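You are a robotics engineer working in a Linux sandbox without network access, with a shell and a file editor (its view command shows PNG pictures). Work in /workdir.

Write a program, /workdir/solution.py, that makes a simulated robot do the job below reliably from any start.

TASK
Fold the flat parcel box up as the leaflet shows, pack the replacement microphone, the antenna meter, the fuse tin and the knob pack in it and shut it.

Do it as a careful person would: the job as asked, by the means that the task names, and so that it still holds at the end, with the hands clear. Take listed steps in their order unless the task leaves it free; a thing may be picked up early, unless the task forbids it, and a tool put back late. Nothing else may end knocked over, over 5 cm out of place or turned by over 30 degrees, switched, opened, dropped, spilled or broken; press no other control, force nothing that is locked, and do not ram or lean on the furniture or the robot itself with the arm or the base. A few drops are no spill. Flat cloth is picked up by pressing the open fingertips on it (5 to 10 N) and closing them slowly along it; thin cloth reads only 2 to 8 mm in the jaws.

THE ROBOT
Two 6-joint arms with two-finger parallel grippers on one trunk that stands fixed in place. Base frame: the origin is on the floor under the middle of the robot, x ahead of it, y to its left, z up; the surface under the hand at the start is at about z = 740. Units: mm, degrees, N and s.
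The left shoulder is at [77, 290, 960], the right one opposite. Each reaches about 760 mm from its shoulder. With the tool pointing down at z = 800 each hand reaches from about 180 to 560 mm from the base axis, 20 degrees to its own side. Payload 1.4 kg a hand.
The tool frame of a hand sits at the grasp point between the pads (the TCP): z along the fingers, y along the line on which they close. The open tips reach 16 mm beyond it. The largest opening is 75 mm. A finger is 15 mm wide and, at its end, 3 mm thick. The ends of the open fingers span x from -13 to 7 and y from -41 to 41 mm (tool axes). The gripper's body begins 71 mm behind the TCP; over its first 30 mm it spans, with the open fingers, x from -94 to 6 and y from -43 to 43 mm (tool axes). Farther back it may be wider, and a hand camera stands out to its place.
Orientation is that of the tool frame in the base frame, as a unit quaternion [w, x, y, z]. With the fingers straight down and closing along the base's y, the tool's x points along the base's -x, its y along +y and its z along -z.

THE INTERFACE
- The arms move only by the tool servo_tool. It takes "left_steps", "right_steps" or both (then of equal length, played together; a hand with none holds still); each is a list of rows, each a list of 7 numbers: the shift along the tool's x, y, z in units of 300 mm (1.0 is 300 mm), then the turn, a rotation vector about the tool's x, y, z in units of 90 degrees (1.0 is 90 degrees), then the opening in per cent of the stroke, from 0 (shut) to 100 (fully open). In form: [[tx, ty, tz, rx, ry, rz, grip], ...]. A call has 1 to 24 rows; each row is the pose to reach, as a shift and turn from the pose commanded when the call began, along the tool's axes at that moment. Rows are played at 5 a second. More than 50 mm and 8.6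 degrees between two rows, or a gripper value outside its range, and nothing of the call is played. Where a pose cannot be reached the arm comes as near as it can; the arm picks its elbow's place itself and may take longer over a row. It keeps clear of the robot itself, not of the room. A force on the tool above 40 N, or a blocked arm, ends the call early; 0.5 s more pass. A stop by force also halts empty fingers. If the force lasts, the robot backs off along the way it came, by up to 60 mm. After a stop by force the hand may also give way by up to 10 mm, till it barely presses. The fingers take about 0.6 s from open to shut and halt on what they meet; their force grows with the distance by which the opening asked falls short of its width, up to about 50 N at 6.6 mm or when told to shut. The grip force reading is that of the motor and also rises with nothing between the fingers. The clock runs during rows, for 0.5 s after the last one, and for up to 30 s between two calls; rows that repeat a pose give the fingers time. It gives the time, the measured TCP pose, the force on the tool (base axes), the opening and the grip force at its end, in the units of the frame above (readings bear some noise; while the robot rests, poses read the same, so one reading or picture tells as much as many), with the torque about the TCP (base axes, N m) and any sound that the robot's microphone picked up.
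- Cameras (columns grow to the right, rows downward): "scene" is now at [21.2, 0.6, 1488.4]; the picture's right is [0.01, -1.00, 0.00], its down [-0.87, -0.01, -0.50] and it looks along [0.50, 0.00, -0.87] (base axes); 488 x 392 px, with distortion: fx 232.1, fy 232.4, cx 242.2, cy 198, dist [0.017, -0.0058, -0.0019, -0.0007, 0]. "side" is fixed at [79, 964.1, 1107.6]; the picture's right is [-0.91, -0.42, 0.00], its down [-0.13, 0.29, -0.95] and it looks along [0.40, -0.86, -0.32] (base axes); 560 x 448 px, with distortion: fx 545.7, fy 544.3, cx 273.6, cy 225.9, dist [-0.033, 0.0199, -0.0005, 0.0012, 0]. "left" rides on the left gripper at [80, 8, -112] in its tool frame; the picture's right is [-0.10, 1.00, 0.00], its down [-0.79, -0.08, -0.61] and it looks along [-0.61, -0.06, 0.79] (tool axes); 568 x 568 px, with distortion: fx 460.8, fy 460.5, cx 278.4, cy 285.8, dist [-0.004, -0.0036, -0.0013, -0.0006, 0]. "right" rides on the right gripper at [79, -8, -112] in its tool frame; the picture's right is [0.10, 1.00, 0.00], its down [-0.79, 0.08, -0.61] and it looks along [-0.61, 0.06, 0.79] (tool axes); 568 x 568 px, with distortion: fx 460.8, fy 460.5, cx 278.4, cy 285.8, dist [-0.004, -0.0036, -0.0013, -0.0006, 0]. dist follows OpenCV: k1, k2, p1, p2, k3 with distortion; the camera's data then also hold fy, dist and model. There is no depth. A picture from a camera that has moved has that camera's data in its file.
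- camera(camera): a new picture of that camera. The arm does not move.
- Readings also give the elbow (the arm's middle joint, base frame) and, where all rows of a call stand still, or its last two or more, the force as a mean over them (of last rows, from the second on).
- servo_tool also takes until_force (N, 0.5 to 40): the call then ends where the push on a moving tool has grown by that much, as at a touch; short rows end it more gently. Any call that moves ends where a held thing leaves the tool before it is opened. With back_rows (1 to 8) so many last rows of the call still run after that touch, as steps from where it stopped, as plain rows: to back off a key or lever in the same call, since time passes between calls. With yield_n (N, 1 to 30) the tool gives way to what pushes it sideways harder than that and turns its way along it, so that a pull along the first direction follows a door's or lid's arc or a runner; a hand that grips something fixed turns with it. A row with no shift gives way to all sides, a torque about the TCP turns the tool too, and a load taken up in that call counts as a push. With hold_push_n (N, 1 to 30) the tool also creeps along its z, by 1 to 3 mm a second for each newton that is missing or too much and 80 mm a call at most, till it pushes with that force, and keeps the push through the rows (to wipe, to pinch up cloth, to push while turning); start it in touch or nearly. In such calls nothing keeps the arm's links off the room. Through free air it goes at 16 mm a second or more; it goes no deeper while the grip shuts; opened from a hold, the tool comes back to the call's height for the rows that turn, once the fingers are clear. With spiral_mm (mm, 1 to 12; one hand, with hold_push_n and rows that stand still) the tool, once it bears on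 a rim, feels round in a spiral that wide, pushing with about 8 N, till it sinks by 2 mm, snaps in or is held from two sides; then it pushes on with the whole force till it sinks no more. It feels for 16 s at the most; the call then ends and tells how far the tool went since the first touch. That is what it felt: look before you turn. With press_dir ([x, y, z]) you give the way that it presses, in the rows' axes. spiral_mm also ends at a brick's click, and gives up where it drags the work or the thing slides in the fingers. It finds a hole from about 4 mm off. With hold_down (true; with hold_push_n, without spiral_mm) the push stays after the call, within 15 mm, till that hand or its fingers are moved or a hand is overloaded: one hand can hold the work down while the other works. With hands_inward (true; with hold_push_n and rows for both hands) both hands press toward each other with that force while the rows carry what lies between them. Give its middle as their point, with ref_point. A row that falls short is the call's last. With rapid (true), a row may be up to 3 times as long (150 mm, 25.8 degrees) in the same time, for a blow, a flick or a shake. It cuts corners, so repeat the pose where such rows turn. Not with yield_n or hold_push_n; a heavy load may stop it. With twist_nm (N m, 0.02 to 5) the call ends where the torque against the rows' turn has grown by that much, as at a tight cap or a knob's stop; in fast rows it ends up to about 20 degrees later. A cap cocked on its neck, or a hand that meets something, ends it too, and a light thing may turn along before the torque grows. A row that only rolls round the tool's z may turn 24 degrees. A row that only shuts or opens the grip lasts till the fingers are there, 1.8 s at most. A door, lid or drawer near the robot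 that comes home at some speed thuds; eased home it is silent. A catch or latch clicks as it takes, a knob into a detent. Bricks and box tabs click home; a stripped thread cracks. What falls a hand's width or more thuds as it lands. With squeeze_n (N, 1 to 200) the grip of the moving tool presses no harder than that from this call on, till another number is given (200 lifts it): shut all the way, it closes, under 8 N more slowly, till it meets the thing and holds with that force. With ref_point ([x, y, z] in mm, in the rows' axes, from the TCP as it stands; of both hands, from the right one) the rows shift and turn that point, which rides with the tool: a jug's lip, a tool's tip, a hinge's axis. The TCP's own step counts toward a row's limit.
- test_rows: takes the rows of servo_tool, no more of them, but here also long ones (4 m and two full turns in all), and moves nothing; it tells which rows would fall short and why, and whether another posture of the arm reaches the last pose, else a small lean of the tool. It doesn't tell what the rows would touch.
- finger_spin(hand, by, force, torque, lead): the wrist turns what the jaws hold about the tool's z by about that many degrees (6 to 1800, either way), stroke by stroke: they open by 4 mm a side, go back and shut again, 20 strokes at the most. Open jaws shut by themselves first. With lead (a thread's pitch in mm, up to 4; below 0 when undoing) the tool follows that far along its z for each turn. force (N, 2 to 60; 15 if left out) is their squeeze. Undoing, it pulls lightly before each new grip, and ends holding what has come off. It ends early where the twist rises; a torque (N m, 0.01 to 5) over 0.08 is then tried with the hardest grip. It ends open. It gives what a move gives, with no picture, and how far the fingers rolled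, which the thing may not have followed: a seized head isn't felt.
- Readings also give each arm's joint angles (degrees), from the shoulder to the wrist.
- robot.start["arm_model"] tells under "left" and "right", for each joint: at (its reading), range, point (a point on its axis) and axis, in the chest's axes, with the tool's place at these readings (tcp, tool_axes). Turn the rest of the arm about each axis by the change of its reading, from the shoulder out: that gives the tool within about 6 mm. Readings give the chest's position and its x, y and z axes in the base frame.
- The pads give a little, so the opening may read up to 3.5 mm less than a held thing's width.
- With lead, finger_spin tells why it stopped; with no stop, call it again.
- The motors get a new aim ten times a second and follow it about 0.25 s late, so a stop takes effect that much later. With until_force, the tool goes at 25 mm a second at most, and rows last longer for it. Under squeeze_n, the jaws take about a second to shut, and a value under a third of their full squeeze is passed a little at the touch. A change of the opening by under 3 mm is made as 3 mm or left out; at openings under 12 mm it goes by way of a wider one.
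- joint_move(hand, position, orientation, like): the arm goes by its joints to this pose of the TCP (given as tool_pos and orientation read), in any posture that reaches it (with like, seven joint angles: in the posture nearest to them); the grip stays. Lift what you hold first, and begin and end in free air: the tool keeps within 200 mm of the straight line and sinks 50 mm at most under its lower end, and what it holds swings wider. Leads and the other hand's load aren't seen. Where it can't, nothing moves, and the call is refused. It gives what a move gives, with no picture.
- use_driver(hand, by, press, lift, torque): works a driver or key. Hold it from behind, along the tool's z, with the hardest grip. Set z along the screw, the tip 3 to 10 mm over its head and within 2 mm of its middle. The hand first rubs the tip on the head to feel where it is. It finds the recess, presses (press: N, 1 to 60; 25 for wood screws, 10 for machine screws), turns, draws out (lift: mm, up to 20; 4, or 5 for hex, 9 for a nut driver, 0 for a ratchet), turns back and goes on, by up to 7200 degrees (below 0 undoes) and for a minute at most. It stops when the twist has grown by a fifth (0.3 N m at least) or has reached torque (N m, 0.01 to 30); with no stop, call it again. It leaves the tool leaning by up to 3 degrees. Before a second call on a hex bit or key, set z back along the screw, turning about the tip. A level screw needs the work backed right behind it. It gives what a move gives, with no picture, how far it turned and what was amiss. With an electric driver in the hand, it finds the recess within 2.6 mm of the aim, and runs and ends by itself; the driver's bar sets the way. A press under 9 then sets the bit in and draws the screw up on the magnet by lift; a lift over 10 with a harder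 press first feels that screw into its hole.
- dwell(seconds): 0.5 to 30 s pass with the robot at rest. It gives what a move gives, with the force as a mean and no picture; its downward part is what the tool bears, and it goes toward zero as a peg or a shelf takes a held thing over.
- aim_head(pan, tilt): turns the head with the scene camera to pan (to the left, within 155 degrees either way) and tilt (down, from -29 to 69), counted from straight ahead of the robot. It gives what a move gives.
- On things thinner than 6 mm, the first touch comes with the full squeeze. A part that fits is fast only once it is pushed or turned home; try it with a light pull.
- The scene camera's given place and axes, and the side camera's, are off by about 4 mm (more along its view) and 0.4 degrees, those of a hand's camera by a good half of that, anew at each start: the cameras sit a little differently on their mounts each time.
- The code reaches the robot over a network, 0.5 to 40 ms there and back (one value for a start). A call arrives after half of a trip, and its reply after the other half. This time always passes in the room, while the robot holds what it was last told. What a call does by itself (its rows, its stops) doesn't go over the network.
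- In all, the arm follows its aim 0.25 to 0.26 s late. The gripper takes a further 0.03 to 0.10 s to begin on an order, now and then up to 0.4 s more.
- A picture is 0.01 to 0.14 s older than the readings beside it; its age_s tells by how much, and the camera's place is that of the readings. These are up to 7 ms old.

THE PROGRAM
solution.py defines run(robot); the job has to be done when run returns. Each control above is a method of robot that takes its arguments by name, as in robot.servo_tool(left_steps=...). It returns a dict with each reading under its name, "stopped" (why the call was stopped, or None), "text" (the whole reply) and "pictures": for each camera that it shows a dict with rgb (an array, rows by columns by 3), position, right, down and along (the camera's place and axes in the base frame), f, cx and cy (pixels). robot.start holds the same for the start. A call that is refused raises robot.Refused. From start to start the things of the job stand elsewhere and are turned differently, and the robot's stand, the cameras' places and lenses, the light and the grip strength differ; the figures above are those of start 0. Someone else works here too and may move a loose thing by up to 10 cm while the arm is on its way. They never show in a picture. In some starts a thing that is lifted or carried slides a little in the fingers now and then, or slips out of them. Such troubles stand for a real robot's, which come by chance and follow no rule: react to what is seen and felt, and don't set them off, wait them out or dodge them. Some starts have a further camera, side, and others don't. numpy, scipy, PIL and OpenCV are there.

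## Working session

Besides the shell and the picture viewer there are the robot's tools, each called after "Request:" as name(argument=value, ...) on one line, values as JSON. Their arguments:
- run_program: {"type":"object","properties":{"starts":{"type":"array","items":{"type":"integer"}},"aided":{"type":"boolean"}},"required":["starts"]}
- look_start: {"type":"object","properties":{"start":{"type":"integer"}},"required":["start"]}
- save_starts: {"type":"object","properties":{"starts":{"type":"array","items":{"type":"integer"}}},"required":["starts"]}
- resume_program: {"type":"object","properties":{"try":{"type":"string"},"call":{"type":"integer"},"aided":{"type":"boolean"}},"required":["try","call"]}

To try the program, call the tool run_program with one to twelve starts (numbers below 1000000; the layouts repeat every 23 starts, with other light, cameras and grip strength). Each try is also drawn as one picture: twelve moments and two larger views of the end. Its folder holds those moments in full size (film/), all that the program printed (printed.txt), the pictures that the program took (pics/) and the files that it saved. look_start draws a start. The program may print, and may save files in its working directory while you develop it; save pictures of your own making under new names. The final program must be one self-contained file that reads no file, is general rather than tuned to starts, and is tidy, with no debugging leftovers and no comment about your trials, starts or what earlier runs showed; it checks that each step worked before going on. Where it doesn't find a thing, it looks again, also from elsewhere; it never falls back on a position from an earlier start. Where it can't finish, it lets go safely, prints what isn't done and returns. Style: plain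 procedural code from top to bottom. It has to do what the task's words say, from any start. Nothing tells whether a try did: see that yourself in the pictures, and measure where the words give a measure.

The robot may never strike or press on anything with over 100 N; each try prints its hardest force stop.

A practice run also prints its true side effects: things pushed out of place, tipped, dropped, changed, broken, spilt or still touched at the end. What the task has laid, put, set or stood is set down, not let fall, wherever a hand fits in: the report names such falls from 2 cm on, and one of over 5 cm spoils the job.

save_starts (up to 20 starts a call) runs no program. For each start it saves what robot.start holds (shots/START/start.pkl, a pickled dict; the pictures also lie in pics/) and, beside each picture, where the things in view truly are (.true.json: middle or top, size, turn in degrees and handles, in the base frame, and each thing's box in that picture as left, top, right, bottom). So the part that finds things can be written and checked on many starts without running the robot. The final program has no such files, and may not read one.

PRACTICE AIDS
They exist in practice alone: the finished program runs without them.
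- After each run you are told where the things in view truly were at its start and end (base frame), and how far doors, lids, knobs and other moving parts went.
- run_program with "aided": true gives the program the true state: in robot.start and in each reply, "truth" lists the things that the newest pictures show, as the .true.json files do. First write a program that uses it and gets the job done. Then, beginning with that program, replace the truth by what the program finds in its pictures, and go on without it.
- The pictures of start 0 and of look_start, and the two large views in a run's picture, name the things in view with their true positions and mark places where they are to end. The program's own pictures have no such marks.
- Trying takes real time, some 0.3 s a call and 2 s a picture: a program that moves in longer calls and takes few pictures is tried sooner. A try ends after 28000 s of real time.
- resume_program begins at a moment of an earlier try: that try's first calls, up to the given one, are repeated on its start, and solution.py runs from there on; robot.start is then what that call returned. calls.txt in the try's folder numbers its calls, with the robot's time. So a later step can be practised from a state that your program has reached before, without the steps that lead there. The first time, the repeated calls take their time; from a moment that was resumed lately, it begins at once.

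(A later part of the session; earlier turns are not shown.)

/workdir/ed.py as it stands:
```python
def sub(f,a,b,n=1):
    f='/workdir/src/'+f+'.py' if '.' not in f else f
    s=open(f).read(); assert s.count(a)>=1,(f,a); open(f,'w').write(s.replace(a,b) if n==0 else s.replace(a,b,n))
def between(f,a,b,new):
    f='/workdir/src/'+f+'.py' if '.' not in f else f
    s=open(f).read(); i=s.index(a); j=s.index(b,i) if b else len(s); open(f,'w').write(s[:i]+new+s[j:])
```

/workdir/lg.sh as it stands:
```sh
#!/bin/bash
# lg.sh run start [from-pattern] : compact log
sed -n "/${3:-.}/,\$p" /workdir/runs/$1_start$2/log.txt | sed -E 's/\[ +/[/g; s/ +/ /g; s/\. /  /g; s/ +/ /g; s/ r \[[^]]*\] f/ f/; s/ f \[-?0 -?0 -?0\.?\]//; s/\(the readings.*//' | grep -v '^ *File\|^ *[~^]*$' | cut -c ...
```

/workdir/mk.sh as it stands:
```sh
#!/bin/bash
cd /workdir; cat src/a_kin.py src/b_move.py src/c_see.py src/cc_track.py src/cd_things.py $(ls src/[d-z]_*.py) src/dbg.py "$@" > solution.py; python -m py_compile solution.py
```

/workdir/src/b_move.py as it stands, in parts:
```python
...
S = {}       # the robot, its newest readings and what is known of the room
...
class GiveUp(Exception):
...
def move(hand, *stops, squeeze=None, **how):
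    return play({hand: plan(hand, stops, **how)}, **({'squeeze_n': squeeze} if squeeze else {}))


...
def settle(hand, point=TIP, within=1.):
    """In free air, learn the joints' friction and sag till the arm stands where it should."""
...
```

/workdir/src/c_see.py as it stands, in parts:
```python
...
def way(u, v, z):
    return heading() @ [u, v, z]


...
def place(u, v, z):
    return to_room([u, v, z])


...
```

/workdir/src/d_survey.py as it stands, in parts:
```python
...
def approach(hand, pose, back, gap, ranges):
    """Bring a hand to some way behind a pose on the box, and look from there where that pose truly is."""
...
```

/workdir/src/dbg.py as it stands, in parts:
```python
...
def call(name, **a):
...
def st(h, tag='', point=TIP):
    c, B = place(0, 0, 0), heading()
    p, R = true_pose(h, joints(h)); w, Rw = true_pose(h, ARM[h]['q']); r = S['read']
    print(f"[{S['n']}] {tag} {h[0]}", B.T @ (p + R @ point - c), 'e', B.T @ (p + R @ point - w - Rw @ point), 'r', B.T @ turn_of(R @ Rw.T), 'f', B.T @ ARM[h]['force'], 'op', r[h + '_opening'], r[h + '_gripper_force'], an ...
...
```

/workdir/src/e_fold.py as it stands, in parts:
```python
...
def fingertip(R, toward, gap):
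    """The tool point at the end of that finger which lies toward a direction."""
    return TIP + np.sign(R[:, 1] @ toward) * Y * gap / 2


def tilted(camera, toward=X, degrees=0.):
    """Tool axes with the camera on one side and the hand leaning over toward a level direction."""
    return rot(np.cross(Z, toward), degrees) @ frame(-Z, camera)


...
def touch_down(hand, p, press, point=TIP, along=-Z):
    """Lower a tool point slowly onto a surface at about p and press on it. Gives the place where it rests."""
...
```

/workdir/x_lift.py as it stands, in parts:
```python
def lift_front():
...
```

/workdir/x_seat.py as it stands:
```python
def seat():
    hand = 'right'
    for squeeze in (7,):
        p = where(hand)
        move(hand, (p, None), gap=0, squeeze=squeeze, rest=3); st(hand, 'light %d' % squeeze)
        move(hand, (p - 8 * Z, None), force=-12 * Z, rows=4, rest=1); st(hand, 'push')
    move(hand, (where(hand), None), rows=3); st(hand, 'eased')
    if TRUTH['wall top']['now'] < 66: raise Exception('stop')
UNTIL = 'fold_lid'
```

```bash
cd /workdir; ./lg.sh 046 9 | sed 's/box \[.*//' | head -80
```

```text
resumed /workdir/runs/045_start9/ck_fold_front.pkl
MARK fold_front call 371 t 602.4
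 look 375 left moved [-2.7 -1.2 0.3] share 0.82 n 166 err [-7.7 -3 0.1]
[382] hold l [-7.3 52.6 0.2] e [-7.3 2.6 -3 ] f [0 0 -24.] op 0.0 10.3 LBE=87 LFE=87 LS=85 RBE=87 RFE=87 RS=86 
MARK pinned call 382 t 616.9
--- 0 0 8
[393] floor r [-12.6 -214.8 -2.4] e [-2.6 -1.8 -0.7] f [0 0 -6.] op 39.9 0.0 
[395] edge r [-10.6 -200.4 -0.3] e [-0.6 4.6 1.5] f [0 8 -6.] op 40.6 2.9 
[396] lift 0 r [-10.3 -199.8 2.4] e [-0.3 5.2 4.1] f [-0 7.9 1.1] op 40.6 4.1 
 FW 0.6 0.0
[397] lift 2 r [-10.5 -200 2.8] e [-0.5 5 0.2] f [-0 8 0.8] op 40.9 3.5 
 FW 0.8 0.0
[398] lift 4 r [-10 -199.6 3.9] e [-0 5.1 -3.2] f [0 8 0.6] op 40.9 4.4 
 FW 0.9 0.0
[399] lift 7 r [-10.6 -200.1 8.6] e [-0.6 4 -5.1] f [0 8 0.1] op 40.6 3.0 FW=2 
 FW 2.5 0.6
--- 6 0 8
[410] floor r [-11.8 -213.8 -2.2] e [-1.8 -0.8 -0.7] f [0 0 -6.] op 39.9 0.0 FW=0 
[412] edge r [-10.6 -200 -0 ] e [-0.6 5 1.5] f [0 8 -6.] op 40.6 3.1 
[413] lift 0 r [-10.8 -199.8 0.7] e [-0.8 5.2 2.3] f [-0 7.9 1.1] op 40.9 3.5 
 FW -0.0 0.7
[414] lift 2 r [-10 -199.2 1.8] e [0 5.7 -1.1] f [-0 8 0.8] op 40.9 4.0 
 FW 0.1 0.7
[415] lift 4 r [-10.1 -199.3 3.2] e [-0.1 5.4 -4 ] f [0 8 0.6] op 40.9 4.6 
 FW 0.7 0.7
[416] lift 7 r [-9.5 -199.3 9 ] e [0.5 4.8 -4.8] f [0 8 0.1] op 40.6 3.1 FW=2 
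 FW 2.8 0.9
--- -1.5 0 11
[427] floor r [-9.5 -213.1 -2.5] e [0.5 -0.1 -0.7] f [0 0 -6.] op 74.9 0.1 FW=0 
[429] edge r [-8.9 -198.6 -0.5] e [1.1 6.4 1.4] f [-0 11 -6.] op 74.9 0.3 
[430] lift 0 r [-8.5 -199.2 1.1] e [1.5 5.8 2.9] f [-0 10.9 1.5] op 74.9 0.0 
 FW 0.0 1.1
 NOTE 431 stopped in row 3 (right hand): the arm was blocked (hand on something outside); the commanded pose is now the measured one []
[432] lift 2 r [-10.1 -201.7 -0 ] e [0.3 -0.4 -0 ] op 74.9 0.0 
 FW 0.2 1.1
 NOTE 433 stopped in row 4 (right hand): the arm was blocked (hand on something outside); the commanded pose is now the measured one []
[434] lift 4 r [-9.6 -201.8 6.7] e [0.3 -0.4 -0 ] op 74.9 0.0 FW=2 IW=1 WT=1 
 FW 2.5 1.4
 NOTE 435 stopped in row 4 (right hand): the arm was blocked (hand on something outside); the commanded pose is now the measured one []
[436] lift 7 r [-10 -201.8 9.8] e [0 -0.6 -0.7] op 74.9 0.0 
 FW 2.9 2.5
--- 20 0 8
[447] floor r [-12.3 -215.9 -2 ] e [-2.3 -2.9 -0.9] f [0 0 -8.] op 39.6 0.0 FW=0 
[449] edge r [-7.7 -200 0.5] e [2.3 5 1.6] f [0 8 -8.] op 40.6 3.4 
[450] lift 0 r [-6.2 -199.6 2.3] e [3.8 5.4 3.4] f [-0 7.9 1.1] op 40.6 4.1 
 FW 0.1 1.1
[451] lift 2 r [-6.8 -200 3 ] e [3.2 4.9 -0.3] f [-0 8 0.8] op 40.6 2.8 
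 FW 0.6 1.1
[452] lift 4 r [-6.5 -199.7 6.7] e [3.5 5 -0.9] f [0 8 0.6] op 40.6 3.6 FW=2 
 FW 2.1 1.1
[453] lift 7 r [-7.1 -199 11.5] e [2.9 5.1 -2.7] f [0 8 0.1] op 40.6 2.5 FW=3 
 FW 3.6 1.7
--- 35 0 8
[464] floor r [-9.9 -214.9 -1.7] e [0.1 -1.9 -1.5] f [0 0 -8.] op 11.6 0.1 FW=0 
[466] edge r [-9.8 -201.7 1 ] e [0.2 3.3 1.3] f [0 8 -8.] op 12.2 1.1 
[467] lift 0 r [-9.2 -200.5 3 ] e [0.8 4.5 3.3] f [-0 7.9 1.1] op 12.5 3.8 
 FW 0.1 0.7
[468] lift 2 r [-9.2 -200.5 4.4] e [0.8 4.5 0.2] f [-0 8 0.8] op 12.5 2.9 
 FW 0.7 0.7
[469] lift 4 r [-9 -200.7 6.7] e [1 4 -1.9] f [0 8 0.6] op 12.5 3.3 FW=1 
 FW 1.7 0.7
[470] lift 7 r [-9.4 -200.5 11.5] e [0.6 3.6 -3.6] f [0 8 0.1] op 12.5 1.9 FW=3 
 FW 3.1 1.3
--- 50 0 8
[479] floor r [-7.9 -213 -1.5] e [2.1 0 -1.5] f [0 0 -8.] op 11.2 0.1 FW=0 
[481] edge r [-8 -201 1.8] e [2 4 1.8] f [0 8 -8.] op 11.9 0.3 
[482] lift 0 r [-6.3 -201 3.5] e [3.7 4 3.4] f [-0 7.9 1.1] op 12.5 2.3 
 FW 0.2 0.8
[483] lift 2 r [-6.3 -200.9 4 ] e [3.7 4 -0.4] f [-0 8 0.8] op 12.5 2.2 
 FW 0.3 0.8
[484] lift 4 r [-6.7 -201.1 6.5] e [3.3 3.6 -2.3] f [0 8 0.6] op 12.5 2.5 FW=1 
 FW 1.8 0.8
[485] lift 7 r [-6.8 -200.2 13.3] e [3.2 3.9 -2.1] f [0 8 0.1] op 12.5 1.9 FW=3 
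 FW 3.2 1.7
Traceback (most recent call last):
Exception: stop
FAILED in fold_front: Exception('stop') LBE=87 LFE=87 LS=85 RBE=87 RFE=87 RS=86 
```

```bash
cd /workdir && python - <<'E'
from ed import *
between('e_fold',"def lift_front():","def roll_front",'''def lift_front():
    """With the box held down, press one pad against the inner wall's edge and lift the whole front by it."""
    hand, axes = 'right', lambda: tilted(way(-1, 0, 0), way(0, -1, 0), 28)
    pad = fingertip(axes(), way(0, -1, 0), 16)
    ray = lambda angle: way(0, -np.cos(np.radians(angle)), np.sin(np.radians(angle)))
    for push in 4.5, 5.5, 6.5, 7.5, None:
        approach(hand, lambda: (place(-10, -205, 12), axes()), 55, 16, {'front': (-3, 45)})
        if S['fold']['front'] > 6:
            return
        if push is None:
            raise GiveUp('the front wall could not be raised')
        move(hand, (place(-10, -214, 12), axes()), point=pad, step=12)
        settle(hand, pad)
        p = touch_down(hand, place(-10, -214, 0), 7, pad)
        st(hand, 'floor', pad)
        move(hand, (p + way(0, 9, 0), None), point=pad, step=2, force=way(0, 1.5, -7))
        move(hand, (None, None), point=pad, force=way(0, 7.5, -7), rows=5)
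        st(hand, 'edge', pad)
        hinge = p + way(0, 135, 0)
        for angle in 0, 3, 7, 12, 18, 26, 36:
            force = np.interp(angle, (3, 12), (7.5, push)) * -ray(angle) + 1.2 * ray(angle + 90)
            move(hand, (hinge + 126 * ray(angle), None), point=pad, step=4, rows=3, force=force)
            st(hand, 'lift %d' % angle, pad)
        call('dwell', seconds=2)
        move(hand, (hinge + 126 * ray(22), None), point=pad, step=8, force=-2 * ray(22))
        move(hand, (hinge + 150 * ray(22), None), point=pad, step=8)
        st(hand, 'left', pad)


''')
E
./mk.sh x_seat.py
```

```text
(no output)
```

Request:
resume_program(try="042_start9", call=371, aided=true)

```text
start 9: the program ran to its end; ended at 766 s after 123 calls; force stops 0; side effects: none; picture: runs/047_start9/film.png
truly, at the start (base frame, mm): flat parcel box middle [395.0, 96.0, 741.0], turned 1.0 degrees; replacement microphone middle [210.0, -207.0, 752.0], turned -85.0 degrees; flat parcel box inside top [395.0, 98.0, 743.0], turned 1.0 degrees; antenna meter middle [361.0, -182.0, 751.0], turned -97.0 degrees; fuse tin middle [390.0, -312.0, 749.0], turned -36.0 degrees; knob pack middle [468.0, -173.0, 750.0], turned 159.0 degrees; flat parcel box left front ear middle [270.0, -12.0, 741.0], turned to -0.0 degrees (shut 90.0, open 0.0); flat parcel box left side middle [268.0, 93.0, 741.0], turned to 0.0 degrees (shut 90.0, open 0.0); flat parcel box front wall middle [398.0, -14.0, 741.0], turned to -0.0 degrees (shut 90.0, open 0.0); flat parcel box wall top middle [398.0, -48.0, 741.0], turned to -0.0 degrees (shut 90.0, open 0.0); flat parcel box left back ear middle [265.0, 198.0, 741.0], turned to 0.0 degrees (shut 90.0, open 0.0); flat parcel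 box inner wall middle [399.0, -81.0, 741.0], turned to -0.0 degrees (shut 90.0, open 0.0); flat parcel box back wall middle [392.0, 206.0, 741.0], turned to -0.0 degrees (shut 90.0, open 0.0); flat parcel box right front ear middle [524.0, -6.0, 741.0], turned to -0.0 degrees (shut 90.0, open 0.0); flat parcel box right side middle [522.0, 99.0, 741.0], turned to -0.0 degrees (shut 90.0, open 0.0); flat parcel box left lid wing middle [275.0, 311.0, 741.0], turned to 0.0 degrees (shut 90.0, open 0.0)
truly, at the end (base frame, mm): flat parcel box middle [394.0, 174.0, 741.0], turned 0.0 degrees; replacement microphone middle [210.0, -207.0, 752.0], turned -85.0 degrees; flat parcel box inside top [394.0, 176.0, 743.0], turned 0.0 degrees; antenna meter middle [361.0, -182.0, 751.0], turned -97.0 degrees; fuse tin middle [390.0, -312.0, 749.0], turned -36.0 degrees; knob pack middle [468.0, -173.0, 750.0], turned 159.0 degrees; flat parcel box wall top middle [394.0, 98.0, 803.0], turned to 80.7 degrees (shut 90.0, open 0.0); flat parcel box inner wall middle [394.0, 102.0, 774.0], turned to 98.5 degrees (shut 90.0, open 0.0); flat parcel box front wall middle [394.0, 95.0, 772.0], turned to 89.6 degrees (shut 90.0, open 0.0); flat parcel box left front ear middle [326.0, 99.0, 772.0], turned to 89.6 degrees (shut 90.0, open 0.0); flat parcel box right front ear middle [461.0, 98.0, 772.0], turned to 89.6 degrees (shut 90.0, open 0.0); flat parcel box left side middle [297.0, 175.0, 772.0], turned to 89.7 degrees (shut 90.0, open 0.0); flat parcel box right side middle [490.0, 174.0, 772.0], turned to 89.9 degrees (shut 90.0, open 0.0); flat parcel box left back ear middle [327.0, 252.0, 772.0], turned to 87.4 degrees (shut 90.0, open 0.0); flat parcel box right back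 ear middle [461.0, 251.0, 772.0], turned to 87.7 degrees (shut 90.0, open 0.0); flat parcel box left lid wing middle [279.0, 393.0, 742.0], turned to 0.0 degrees (shut 90.0, open 0.0)
truly, parts that move: flat parcel box left front ear turns from 90 (shut) to 0 (open) degrees: -0 at the start, -0 to 93.9 on the way, 89.6 at the end; flat parcel box left side turns from 90 (shut) to 0 (open) degrees: 0 at the start, 0 to 90.1 on the way, 89.7 at the end; flat parcel box front wall turns from 90 (shut) to 0 (open) degrees: -0 at the start, -1 to 90.6 on the way, 89.6 at the end; flat parcel box wall top turns from 90 (shut) to 0 (open) degrees: -0 at the start, -1.3 to 97.2 on the way, 80.7 at the end; flat parcel box left back ear turns from 90 (shut) to 0 (open) degrees: 0 at the start, 0 to 87.5 on the way, 87.4 at the end; flat parcel box inner wall turns from 90 (shut) to 0 (open) degrees: -0 at the start, -1.1 to 107.1 on the way, 98.5 at the end; flat parcel box back wall turns from 90 (shut) to 0 (open) degrees: -0 at the start, -0 to 0.3 on the way, 0.1 at the end; flat parcel box right front ear turns from 90 (shut) to 0 (open) degrees: -0 at the start, -0 to 94.7 on the way, 89.6 at the end
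UNTIL t 766.3 calls 494
```

```bash
cd /workdir; ./lg.sh 047 9 | sed 's/box \[.*//' | head -80
```

```text
resumed /workdir/runs/046_start9/ck_fold_front.pkl
MARK fold_front call 371 t 602.4
 look 375 left moved [-2.9 -1.4 0.2] share 0.82 n 166 err [-7.9 -3.2 -0.1]
[382] hold l [-7.3 52.9 -0.4] e [-7.3 2.9 -3.8] f [0 0 -24.] op 0.0 10.3 LBE=87 LFE=87 LS=85 RBE=87 RFE=87 RS=86 
 look 386 right moved [0.3 2.5 0.3] share 0.93 n 161 err [-7.6 -0.7 0.2] front 0/0 u0.7 s0.9
[391] floor r [-10.5 -217.2 -2 ] e [-0.5 -3.2 -1.1] f [0 0 -7.] op 15.8 0.0 
[393] edge r [-5.8 -203.6 1.1] e [4.2 1.4 2 ] f [0 7.5 -7 ] op 16.5 1.6 
[394] lift 0 r [-5.5 -202.7 2.8] e [4.5 2.3 3.7] f [0 7.5 1.2] op 16.8 2.9 
[395] lift 3 r [-6 -202.9 3 ] e [4 1.9 -2.7] f [0 7.6 0.8] op 16.8 3.3 
[396] lift 7 r [-5.7 -204 9.9] e [4.3 0 -4.6] f [-0 6.3 0.4] op 16.8 2.5 FW=2 
[397] lift 12 r [-5.6 -203.1 20.3] e [4.4 -0.8 -5 ] f [0 4.7 0.2] op 16.5 1.2 FW=5 IW=2 WT=3 
[398] lift 18 r [-4.9 -184.3 40.7] e [5.1 14.6 2.7] f [-0 4.7 -0.2] op 16.2 0.1 FW=0 IW=0 WT=0 
[399] lift 26 r [-7.8 -177.3 55 ] e [2.2 15 0.7] f [0 4.6 -0.9] op 16.2 0.0 
[400] lift 36 r [-9.7 -166.6 72.1] e [0.3 14.3 -1.1] f [0 4.3 -1.7] op 16.2 0.0 
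[403] left r [-12.2 -216.1 52.8] e [-2.2 2 -2.5] op 16.2 0.1 
 look 407 right moved [2.2 0.4 -0 ] share 0.93 n 161 err [-5.5 -0.5 0 ] front 1/0 u0.6 s0.9
[416] floor r [-10.6 -216.7 -1.8] e [-0.6 -2.7 -1.1] f [0 0 -7.] op 15.8 0.0 
[418] edge r [-7.7 -203.9 1.3] e [2.3 1.1 1.9] f [0 7.5 -7 ] op 16.8 2.8 
[419] lift 0 r [-7.3 -203 3 ] e [2.7 2 3.6] f [0 7.5 1.2] op 16.8 3.6 
[420] lift 3 r [-7.5 -203.1 4.5] e [2.5 1.7 -1.4] f [0 7.6 0.8] op 16.8 3.4 
[421] lift 7 r [-7.5 -203.2 13.2] e [2.5 0.9 -1.5] f [0 6.7 0.4] op 16.8 2.3 FW=3 
[422] lift 12 r [-7.3 -202.3 23.6] e [2.7 -0 -2 ] f [-0 5.6 0 ] op 16.5 1.2 FW=6 IW=3 WT=3 
[423] lift 18 r [-7.1 -198.9 35 ] e [2.9 -0 -3.4] f [-0 5.6 -0.6] op 16.5 2.4 FW=9 IW=6 WT=6 
[424] lift 26 r [-7.3 -192 51.1] e [2.7 0.3 -3.5] f [-0 5.5 -1.3] op 16.5 2.2 FW=13 IW=9 WT=10 
[425] lift 36 r [-15.5 -169.6 70.7] e [-5.5 11.4 -2.8] f [0 5.2 -2.3] op 16.2 0.1 FW=1 IW=0 WT=-1 
[428] left r [-9.9 -216.5 56.3] e [0.1 1.6 0.8] op 16.2 0.1 
 look 435 right moved [-1.1 0.3 -0.1] share 0.91 n 149 err [-6.5 -0.2 -0 ] front 1/2 u0.6 s0.9
[443] floor r [-11.3 -217.5 -1.6] e [-1.3 -3.5 -0.3] f [0 0 -7.] op 15.8 0.2 
[445] edge r [-8.3 -204 0.9] e [1.7 1 2.1] f [-0 7.5 -7 ] op 16.8 1.7 
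[446] lift 0 r [-7.9 -203.1 2.5] e [2.1 1.9 3.8] f [-0 7.5 1.2] op 16.8 3.2 
[447] lift 3 r [-7.5 -203.2 4.9] e [2.5 1.6 -0.5] f [-0 7.6 0.8] op 16.8 3.1 
[448] lift 7 r [-7.2 -203.1 11.7] e [2.8 1 -2.4] f [-0 7.1 0.3] op 16.8 2.6 FW=4 
[449] lift 12 r [-7.7 -201.4 23.2] e [2.3 0.8 -1.8] f [-0 6.6 -0.2] op 16.8 2.5 FW=7 IW=2 WT=2 
[450] lift 18 r [-8 -198.7 34.5] e [2 0.1 -3.2] f [0 6.6 -0.9] op 16.8 2.0 FW=10 IW=4 WT=5 
[451] lift 26 r [-8.1 -190 50.5] e [1.9 2.3 -3.5] f [-0 6.4 -1.8] op 16.5 1.9 FW=16 IW=8 WT=9 
[452] lift 36 r [-7.8 -179.5 67.7] e [2.2 1.5 -5.1] f [-0 6 -2.8] op 16.5 2.0 FW=23 IW=10 WT=11 
[455] left r [-8 -219.6 54.5] e [2 -1.6 -0.4] op 16.2 0.1 FW=7 IW=0 WT=0 
 look 458 right moved [0.8 0 0.2] share 0.94 n 163 err [-5.7 -0.4 0.3] front 8/8 u0.6 s0.9
[460] under r [-13.6 -204.1 6.7] e [-3.6 -4.1 -2.3] op 0.0 37.2 
[466] up r [-11.3 -74.4 87.9] e [-1.3 3.6 1.9] f [0.1 2.5 -1.1] op 0.0 36.7 FW=85 IW=4 LFE=89 RFE=89 WT=23 
MARK up call 466 t 729.0
[467] roll 25 r [-10.9 -66.7 85.7] e [-0.9 2.7 2.9] f [0.3 2.3 -1.4] op 0.0 36.4 FW=90 LFE=91 WT=26 
[468] roll 35 r [-11 -66.5 85.9] e [-1 0.2 4.6] f [0.6 2.9 -2.3] op 0.0 36.7 
[469] roll 45 r [-11.2 -63.2 83 ] e [-1.2 1 3.8] f [0.9 3.2 -2.9] op 0.0 36.9 IW=7 RFE=90 WT=33 
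[470] roll 55 r [-10.3 -61.1 81.9] e [-0.3 0.4 4.5] f [1.2 3.7 -3.8] op 0.0 36.6 IW=9 WT=37 
[471] roll 62 r [-10.9 -58.4 79 ] e [-0.9 0.9 3.1] f [1.4 3.9 -4.3] op 0.0 36.6 LFE=92 RFE=93 WT=45 
[472] roll 66 r [-10.9 -56.8 76.7] e [-0.9 0.1 1.2] f [1.5 4.1 -4.5] op 0.0 36.6 WT=51 
[473] roll 66 r [-9.5 -45.9 83.6] e [0.5 9.1 7.3] f [1.6 3.2 -4.8] op 21.8 0.1 RFE=94 
[474] roll 66 r [-9.3 -37.1 88.6] e [0.7 16.1 11.6] f [1.6 1.5 -4.9] op 43.9 0.0 
[475] roll 70 r [-5.7 -45.1 82.3] e [4.3 5.6 6.2] f [1.3 0.9 -5.1] op 66.0 1.3 FW=89 IW=10 LFE=91 RFE=90 WT=56 
[476] roll 78 r [-6.6 -42.9 76.3] e [3.4 4.7 3.5] f [1 0.3 -5 ] op 66.0 1.5 WT=63 
[477] roll 90 r [-6.5 -41.7 67.4] e [3.5 2.3 0.9] f [0.6 -0.1 -4.7] op 63.4 1.7 LS=87 WT=76 
[478] roll 105 r [-6.7 -41.1 59.8] e [3.3 2.1 2.4] f [0.4 -0.3 -4.8] op 60.4 1.7 IW=12 LFE=93 LS=88 RFE=92 RS=88 WT=86 
[479] roll 120 r [-7.6 -43.3 51.3] e [2.4 1.7 3.3] f [0.3 -0.3 -5.1] op 54.8 0.8 IW=15 LFE=90 LS=90 RFE=90 RS=90 WT=97 
[480] roll 135 r [-7.3 -45.3 45.3] e [2.7 3.4 7.1] f [0.3 -0.1 -6 ] op 49.8 0.6 IW=26 
[481] roll 148 r [-8.5 -46.7 26.4] e [1.5 6.5 -1.9] f [0 -1 -5.2] op 45.2 1.1 IW=47 
[482] roll 156 r [-9.9 -51.5 18.5] e [0.1 5.1 -2.3] f [-0.1 -1.7 -4.4] op 42.2 0.8 IW=58 
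[484] squeezed r [-8.3 -75.2 19.5] e [1.7 -3.2 3.5] f [0 0 -2.] op 8.6 50.9 FW=90 IW=107 WT=73 
[485] squeezed r [-7.9 -74.8 20 ] e [2.1 -2.8 4 ] f [0 0 -2.] op 8.6 51.0 
MARK squeezed call 485 t 749.4
[486] light 7 r [-7.1 -75.5 21.7] e [0.9 -0.7 1.7] op 9.2 8.4 
 NOTE 487 None [('heard', 'click, click')]
[487] push r [-10.1 -75.9 11.9] e [-2.2 -1.1 -0.1] f [0 0 -12.] op 9.6 9.7 IW=99 WT=80 
[488] eased r [-6.5 -75.8 15.8] e [3.6 0.1 3.9] op 9.2 8.9 
MARK fold_lid call 494 t 766.3
UNTIL FW=89 IW=98 LBE=87 LFE=89 LS=89 RBE=87 RFE=89 RS=89 WT=80 
```

```bash
cd /workdir && ls && wc -l src/*.py && cat mk.sh && cat x_seat.py && cat src/z_run.py && cat src/dbg.py
```

```text
__pycache__
arm.py
cal1.py
cal2.py
cal3.py
cal_views.pkl
ck
dall.sh
dev
dry.py
ds.py
ed.py
fit7.pkl
geo.py
lg.sh
lib.py
mk.sh
mont.py
off.py
old
pics
runs
shots
solution.py
src
start0
t1.py
t10.py
t11.py
t12.py
t13.py
t14.py
t15.py
t16.py
t17.py
t18.py
t19.py
t2.py
t20.py
t21.py
t22.py
t23.py
t24.py
t25.py
t26.py
t27.py
t28.py
t29.py
t3.py
t30.py
t31.py
t4.py
t5.py
t6.py
t7.py
t8.py
t9.py
tab.py
v
x_lift.py
x_seat.py
   102 src/a_kin.py
   220 src/b_move.py
   290 src/c_see.py
   232 src/cc_track.py
   161 src/cd_things.py
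   275 src/d_survey.py
   113 src/dbg.py
   401 src/e_fold.py
   182 src/f_lid.py
   228 src/g_items.py
    35 src/z_run.py
  2239 total
#!/bin/bash
cd /workdir; cat src/a_kin.py src/b_move.py src/c_see.py src/cc_track.py src/cd_things.py $(ls src/[d-z]_*.py) src/dbg.py "$@" > solution.py; python -m py_compile solution.py
def seat():
    hand = 'right'
    for squeeze in (7,):
        p = where(hand)
        move(hand, (p, None), gap=0, squeeze=squeeze, rest=3); st(hand, 'light %d' % squeeze)
        move(hand, (p - 8 * Z, None), force=-12 * Z, rows=4, rest=1); st(hand, 'push')
    move(hand, (where(hand), None), rows=3); st(hand, 'eased')
    if TRUTH['wall top']['now'] < 66: raise Exception('stop')
UNTIL = 'fold_lid'


# ---------------------------------------------------------------- the job

def get_ready():
    survey()
    foot = np.interp([60, 300], S['leaflet'][:, 1], S['leaflet'][:, 0]).min()
    S.update(work=np.array([np.clip(foot - 180, 384, 396), 175, 0.]), packed=set())


def withdraw():
    """Set down whatever is held, open the fingers and take the hands away."""
    for hand in SIDE:
        try:
            if where(hand)[2] < TABLE + 130 or opening(hand) < 12:
                let_go(hand, min(75, opening(hand) + 25))
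            park(hand)
        except (GiveUp, S['robot'].Refused) as reason:
            print('The %s hand could not be taken away: %s.' % (hand, reason))


STEPS = [(get_ready, 'finding the box'), (clear_table, 'making room'), (fold_sides, 'folding the sides'),
         (fold_ears, 'folding the ears'), (fold_front, 'folding the front wall'), (fold_lid, 'folding the lid'),
         (pack, 'packing'), (shut_lid, 'shutting the box')]


def run(robot):
    begin(robot)
    for index, (step, title) in enumerate(STEPS):
        try:
            step()
        except (GiveUp, robot.Refused) as reason:
            print('Stopped because %s. Not done: %s.' % (reason, ', '.join(title for _, title in STEPS[index:])))
            break
    withdraw()

# ---- dev helpers
import pickle, os, time, sys
np.set_printoptions(precision=1, suppress=True, linewidth=200)
LOG = []; CALLS = []; TRUTH = {}; SHOWN = {}
START = int(os.getcwd().split('start')[-1].split('_')[0]) if 'start' in os.getcwd() else -1
import builtins, glob, traceback
def print(*a, **k):
    with open('log.txt', 'a') as f: builtins.print(*a, file=f)
_call = call
def call(name, **a):
    r = _call(name, **a); S['n'] = S.get('n', 0) + 1
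    for t in r.get('truth', []): TRUTH[t['name'].replace('flat parcel box', '').strip() or 'box'] = dict(t, at=S['read']['t'])
    if name == 'servo_tool':
        CALLS.append({h: (ARM[h]['told'], ARM[h]['q'], ARM[h]['way'], joints(h), r[h + '_wrist_force'], r[h + '_moment'], ARM[h]['push']) for h in SIDE})
    extra = [(k, v) for k, v in r.items() if not any(w in k for w in ('tool_pos', 'orientation', 'force', 'moment', 'opening', 'joint', 'elbow', 'chest', 'head', 'truth', 'pictures', 'text', 'stopped', 'taken', 'so far')) and k != 't']
    if extra or r['stopped']: print('  NOTE', S['n'], r['stopped'], extra)
    if name == 'camera':
        c = a['camera']
        if c in r['pictures']: LOG.append(dict(n=S['n'], cam=c, pic=r['pictures'][c], q={h: joints(h) for h in SIDE}, op={h: opening(h) for h in SIDE}, arm=pickle.loads(pickle.dumps(ARM)), truth=dict(TRUTH), tag=S.get('tag'), box=pickle.loads(pickle.dumps(S.get('box'))), fold=dict(S.get('fold', {}))))
    return r
def dump():
    pickle.dump(LOG, open('log.pkl', 'wb')); pickle.dump(CALLS, open('calls.pkl', 'wb'))
def mark(name):
    pickle.dump(({k: v for k, v in S.items() if k != 'robot'}, ARM, TRUTH), open('ck_%s.pkl' % name, 'wb')); print('MARK', name, 'call', S['n'], 't', S['read']['t'])
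def restore(robot, path):
    s, a, t = pickle.load(open(path, 'rb')); t = {k: dict(v, at=0) for k, v in t.items()}; S.update(s); ARM.update(a); TRUTH.update(t); S['robot'] = robot
    for h in SIDE: ARM[h].setdefault('force', np.zeros(3))
def ang():
    s = ' '.join(''.join(w[0] for w in k.split()).upper() + '=%d' % t['now'] + ('' if t['at'] > S['read']['t'] - .45 else '?') for k, t in sorted(TRUTH.items()) if 'now' in t and abs(t['now'] - SHOWN.get(k, 0)) > 1.2)
    for k, t in TRUTH.items():
        if 'now' in t and abs(t['now'] - SHOWN.get(k, 0)) > 1.2: SHOWN[k] = t['now']
    if 'box' in TRUTH:
        t = TRUTH['box']; s += ' box %s %d %d' % (np.round(t['centre']).astype(int).tolist(), t['yaw'], t['tilt'])
    return s
def st(h, tag='', point=TIP):
    c, B = place(0, 0, 0), heading()
    p, R = true_pose(h, joints(h)); w, Rw = true_pose(h, ARM[h]['q']); r = S['read']
    print(f"[{S['n']}] {tag} {h[0]}", B.T @ (p + R @ point - c), 'e', B.T @ (p + R @ point - w - Rw @ point), 'r', B.T @ turn_of(R @ Rw.T), 'f', B.T @ ARM[h]['force'], 'op', r[h + '_opening'], r[h + '_gripper_force'], ang(), 'ROOM %d' % S['room'] if S.get('room', 99) < 40 else ''); S['room'] = 99
def peek(tag=None):
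    S['tag'] = tag
    call('camera', camera='scene')
    try: call('camera', camera='side')
    except Exception: pass
    S['tag'] = None
def true_box():
    P = {'left side': (-96.5, 0), 'right side': (96.5, 0), 'front wall': (0, -79), 'back wall': (0, 79)}
    n = TRUTH['box']['at']
    A = [(0, 0)] + [P[k] for k in P if k in TRUTH and TRUTH[k]['at'] > n - 2]; B = [TRUTH['box']['centre'][:2]] + [TRUTH[k]['pivot'][:2] for k in P if k in TRUTH and TRUTH[k]['at'] > n - 2]
    A = np.array(A, float); B = np.array(B, float)
    return least_squares(lambda x: np.r_[(A @ rot(Z, x[2])[:2, :2].T + x[:2] - B).ravel(), x[2] - TRUTH['box']['yaw']], np.r_[B[0], TRUTH['box']['yaw']]).x
TNAMES = {'front': 'front wall', 'top': 'wall top', 'inner': 'inner wall', 'back': 'back wall', 'lid': 'lid', 'flap': 'lid flap'}
for _e, _n in (('near', 'left'), ('far', 'right')):
    TNAMES.update({_e + ' side': _n + ' side', _e + ' wing': _n + ' lid wing', _e + ' front ear': _n + ' front ear', _e + ' back ear': _n + ' back ear'})
def true_fold(T=None):
    T = T or TRUTH
    f = {k: T.get(v, {}).get('now', 0.) for k, v in TNAMES.items()}
    n = T['box']['at']; fresh = [k for k in ('back', 'lid', 'flap', 'near wing', 'far wing') if TNAMES[k] in T and T[TNAMES[k]]['at'] > n - 2]
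    stale = [k for k in ('back', 'lid') if k not in fresh]
    if stale and fresh:
        pose = np.r_[T['box']['centre'][:2], T['box']['yaw']]; old = np.array([S.get('fold', f)[k] for k in stale])
        def err(x):
            g = {**f, **dict(zip(stale, x))}; out = []
            for k in fresh:
                o = np.array(PANELS[k][3]); R, t = folded(k, g)
                out.append(to_room(R @ np.r_[(o.min(0) + o.max(0)) / 2, 0] + t, pose) - T[TNAMES[k]]['centre'])
            return np.r_[np.ravel(out), (x - old) / 15]
        f.update(zip(stale, least_squares(err, old).x))
    return f

def short(k): return ''.join(w[0] for w in k.split()).upper() if ' ' in k else k
def seen(camera, fit, ranges):
    if LOG: LOG[-1].update(ranges=dict(ranges), items=dict(S['items']))
    if not fit: return print('   look', S['n'], camera, 'NO FIT', ranges)
    s = '   look %d %s moved %s share %.2f n %d' % (S['n'], camera, fit['pose'] - S['box'], fit['share'], fit['count'])
    if 'box' in TRUTH:
        s += ' err %s' % (fit['pose'] - true_box()); t = true_fold()
    for k in ranges:
        s += ' %s %.0f%s u%.1f s%.1f' % (short(k), fit['fold'][k], '/%.0f' % t[k] if 'box' in TRUTH else '', fit['unsure'][k], fit['shares'][k])
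    print(s)
TITEMS = {'microphone': 'replacement microphone'}
def true_item(name):
    t = TRUTH.get(TITEMS.get(name, name))
    return None if t is None else np.r_[t['centre'][:2], t['yaw'] + 90]
def sighted(name, best, found, score):
    t = true_item(best)
    if LOG: LOG[-1].update(item=name, items=dict(S['items']))
    print('   sight', S['n'], name, '' if best == name else 'IS ' + best, found, 'score %.2f' % score, '' if t is None else 'err %s' % np.r_[(found - t)[:2], (found[2] - t[2] + 90) % 180 - 90])
def run(robot):
    begin(robot); first = 0; S['n'] = 0; note = 'DONE'
    if robot.start['t'] > 1:
        for path in sorted(glob.glob('/workdir/runs/*_start%d/ck_*.pkl' % START))[::-1]:
            s = pickle.load(open(path, 'rb'))[0]
            if abs(s['read']['t'] - robot.start['t']) < .35 and 'next' in s:
                restore(robot, path); first = [f.__name__ for f, _ in STEPS].index(S['next']); print('resumed', path); break
        else: raise Exception('no checkpoint')
    if first and 'AFTER' in globals(): AFTER()
    try:
        for step, title in STEPS[first:]:
            S['next'] = step.__name__
            if S['n']: mark(step.__name__)
            if step.__name__ == globals().get('UNTIL'): note = 'UNTIL'; break
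            step()
            if step is get_ready: print('scene', S['box'], 'table', np.array(S['table']), 'leaflet', S['leaflet'].ravel(), 'work', S['work'])
    except Exception as e:
        note = 'FAILED in %s: %r' % (S['next'], e); print(traceback.format_exc())
        try: peek('fail')
        except Exception: pass
    try:
        if note == 'DONE': withdraw(); peek('end')
    except Exception: print(traceback.format_exc())
    SHOWN.clear(); print(note, ang()); builtins.print(note, 't', S['read']['t'], 'calls', S['n'])
    dump()
```

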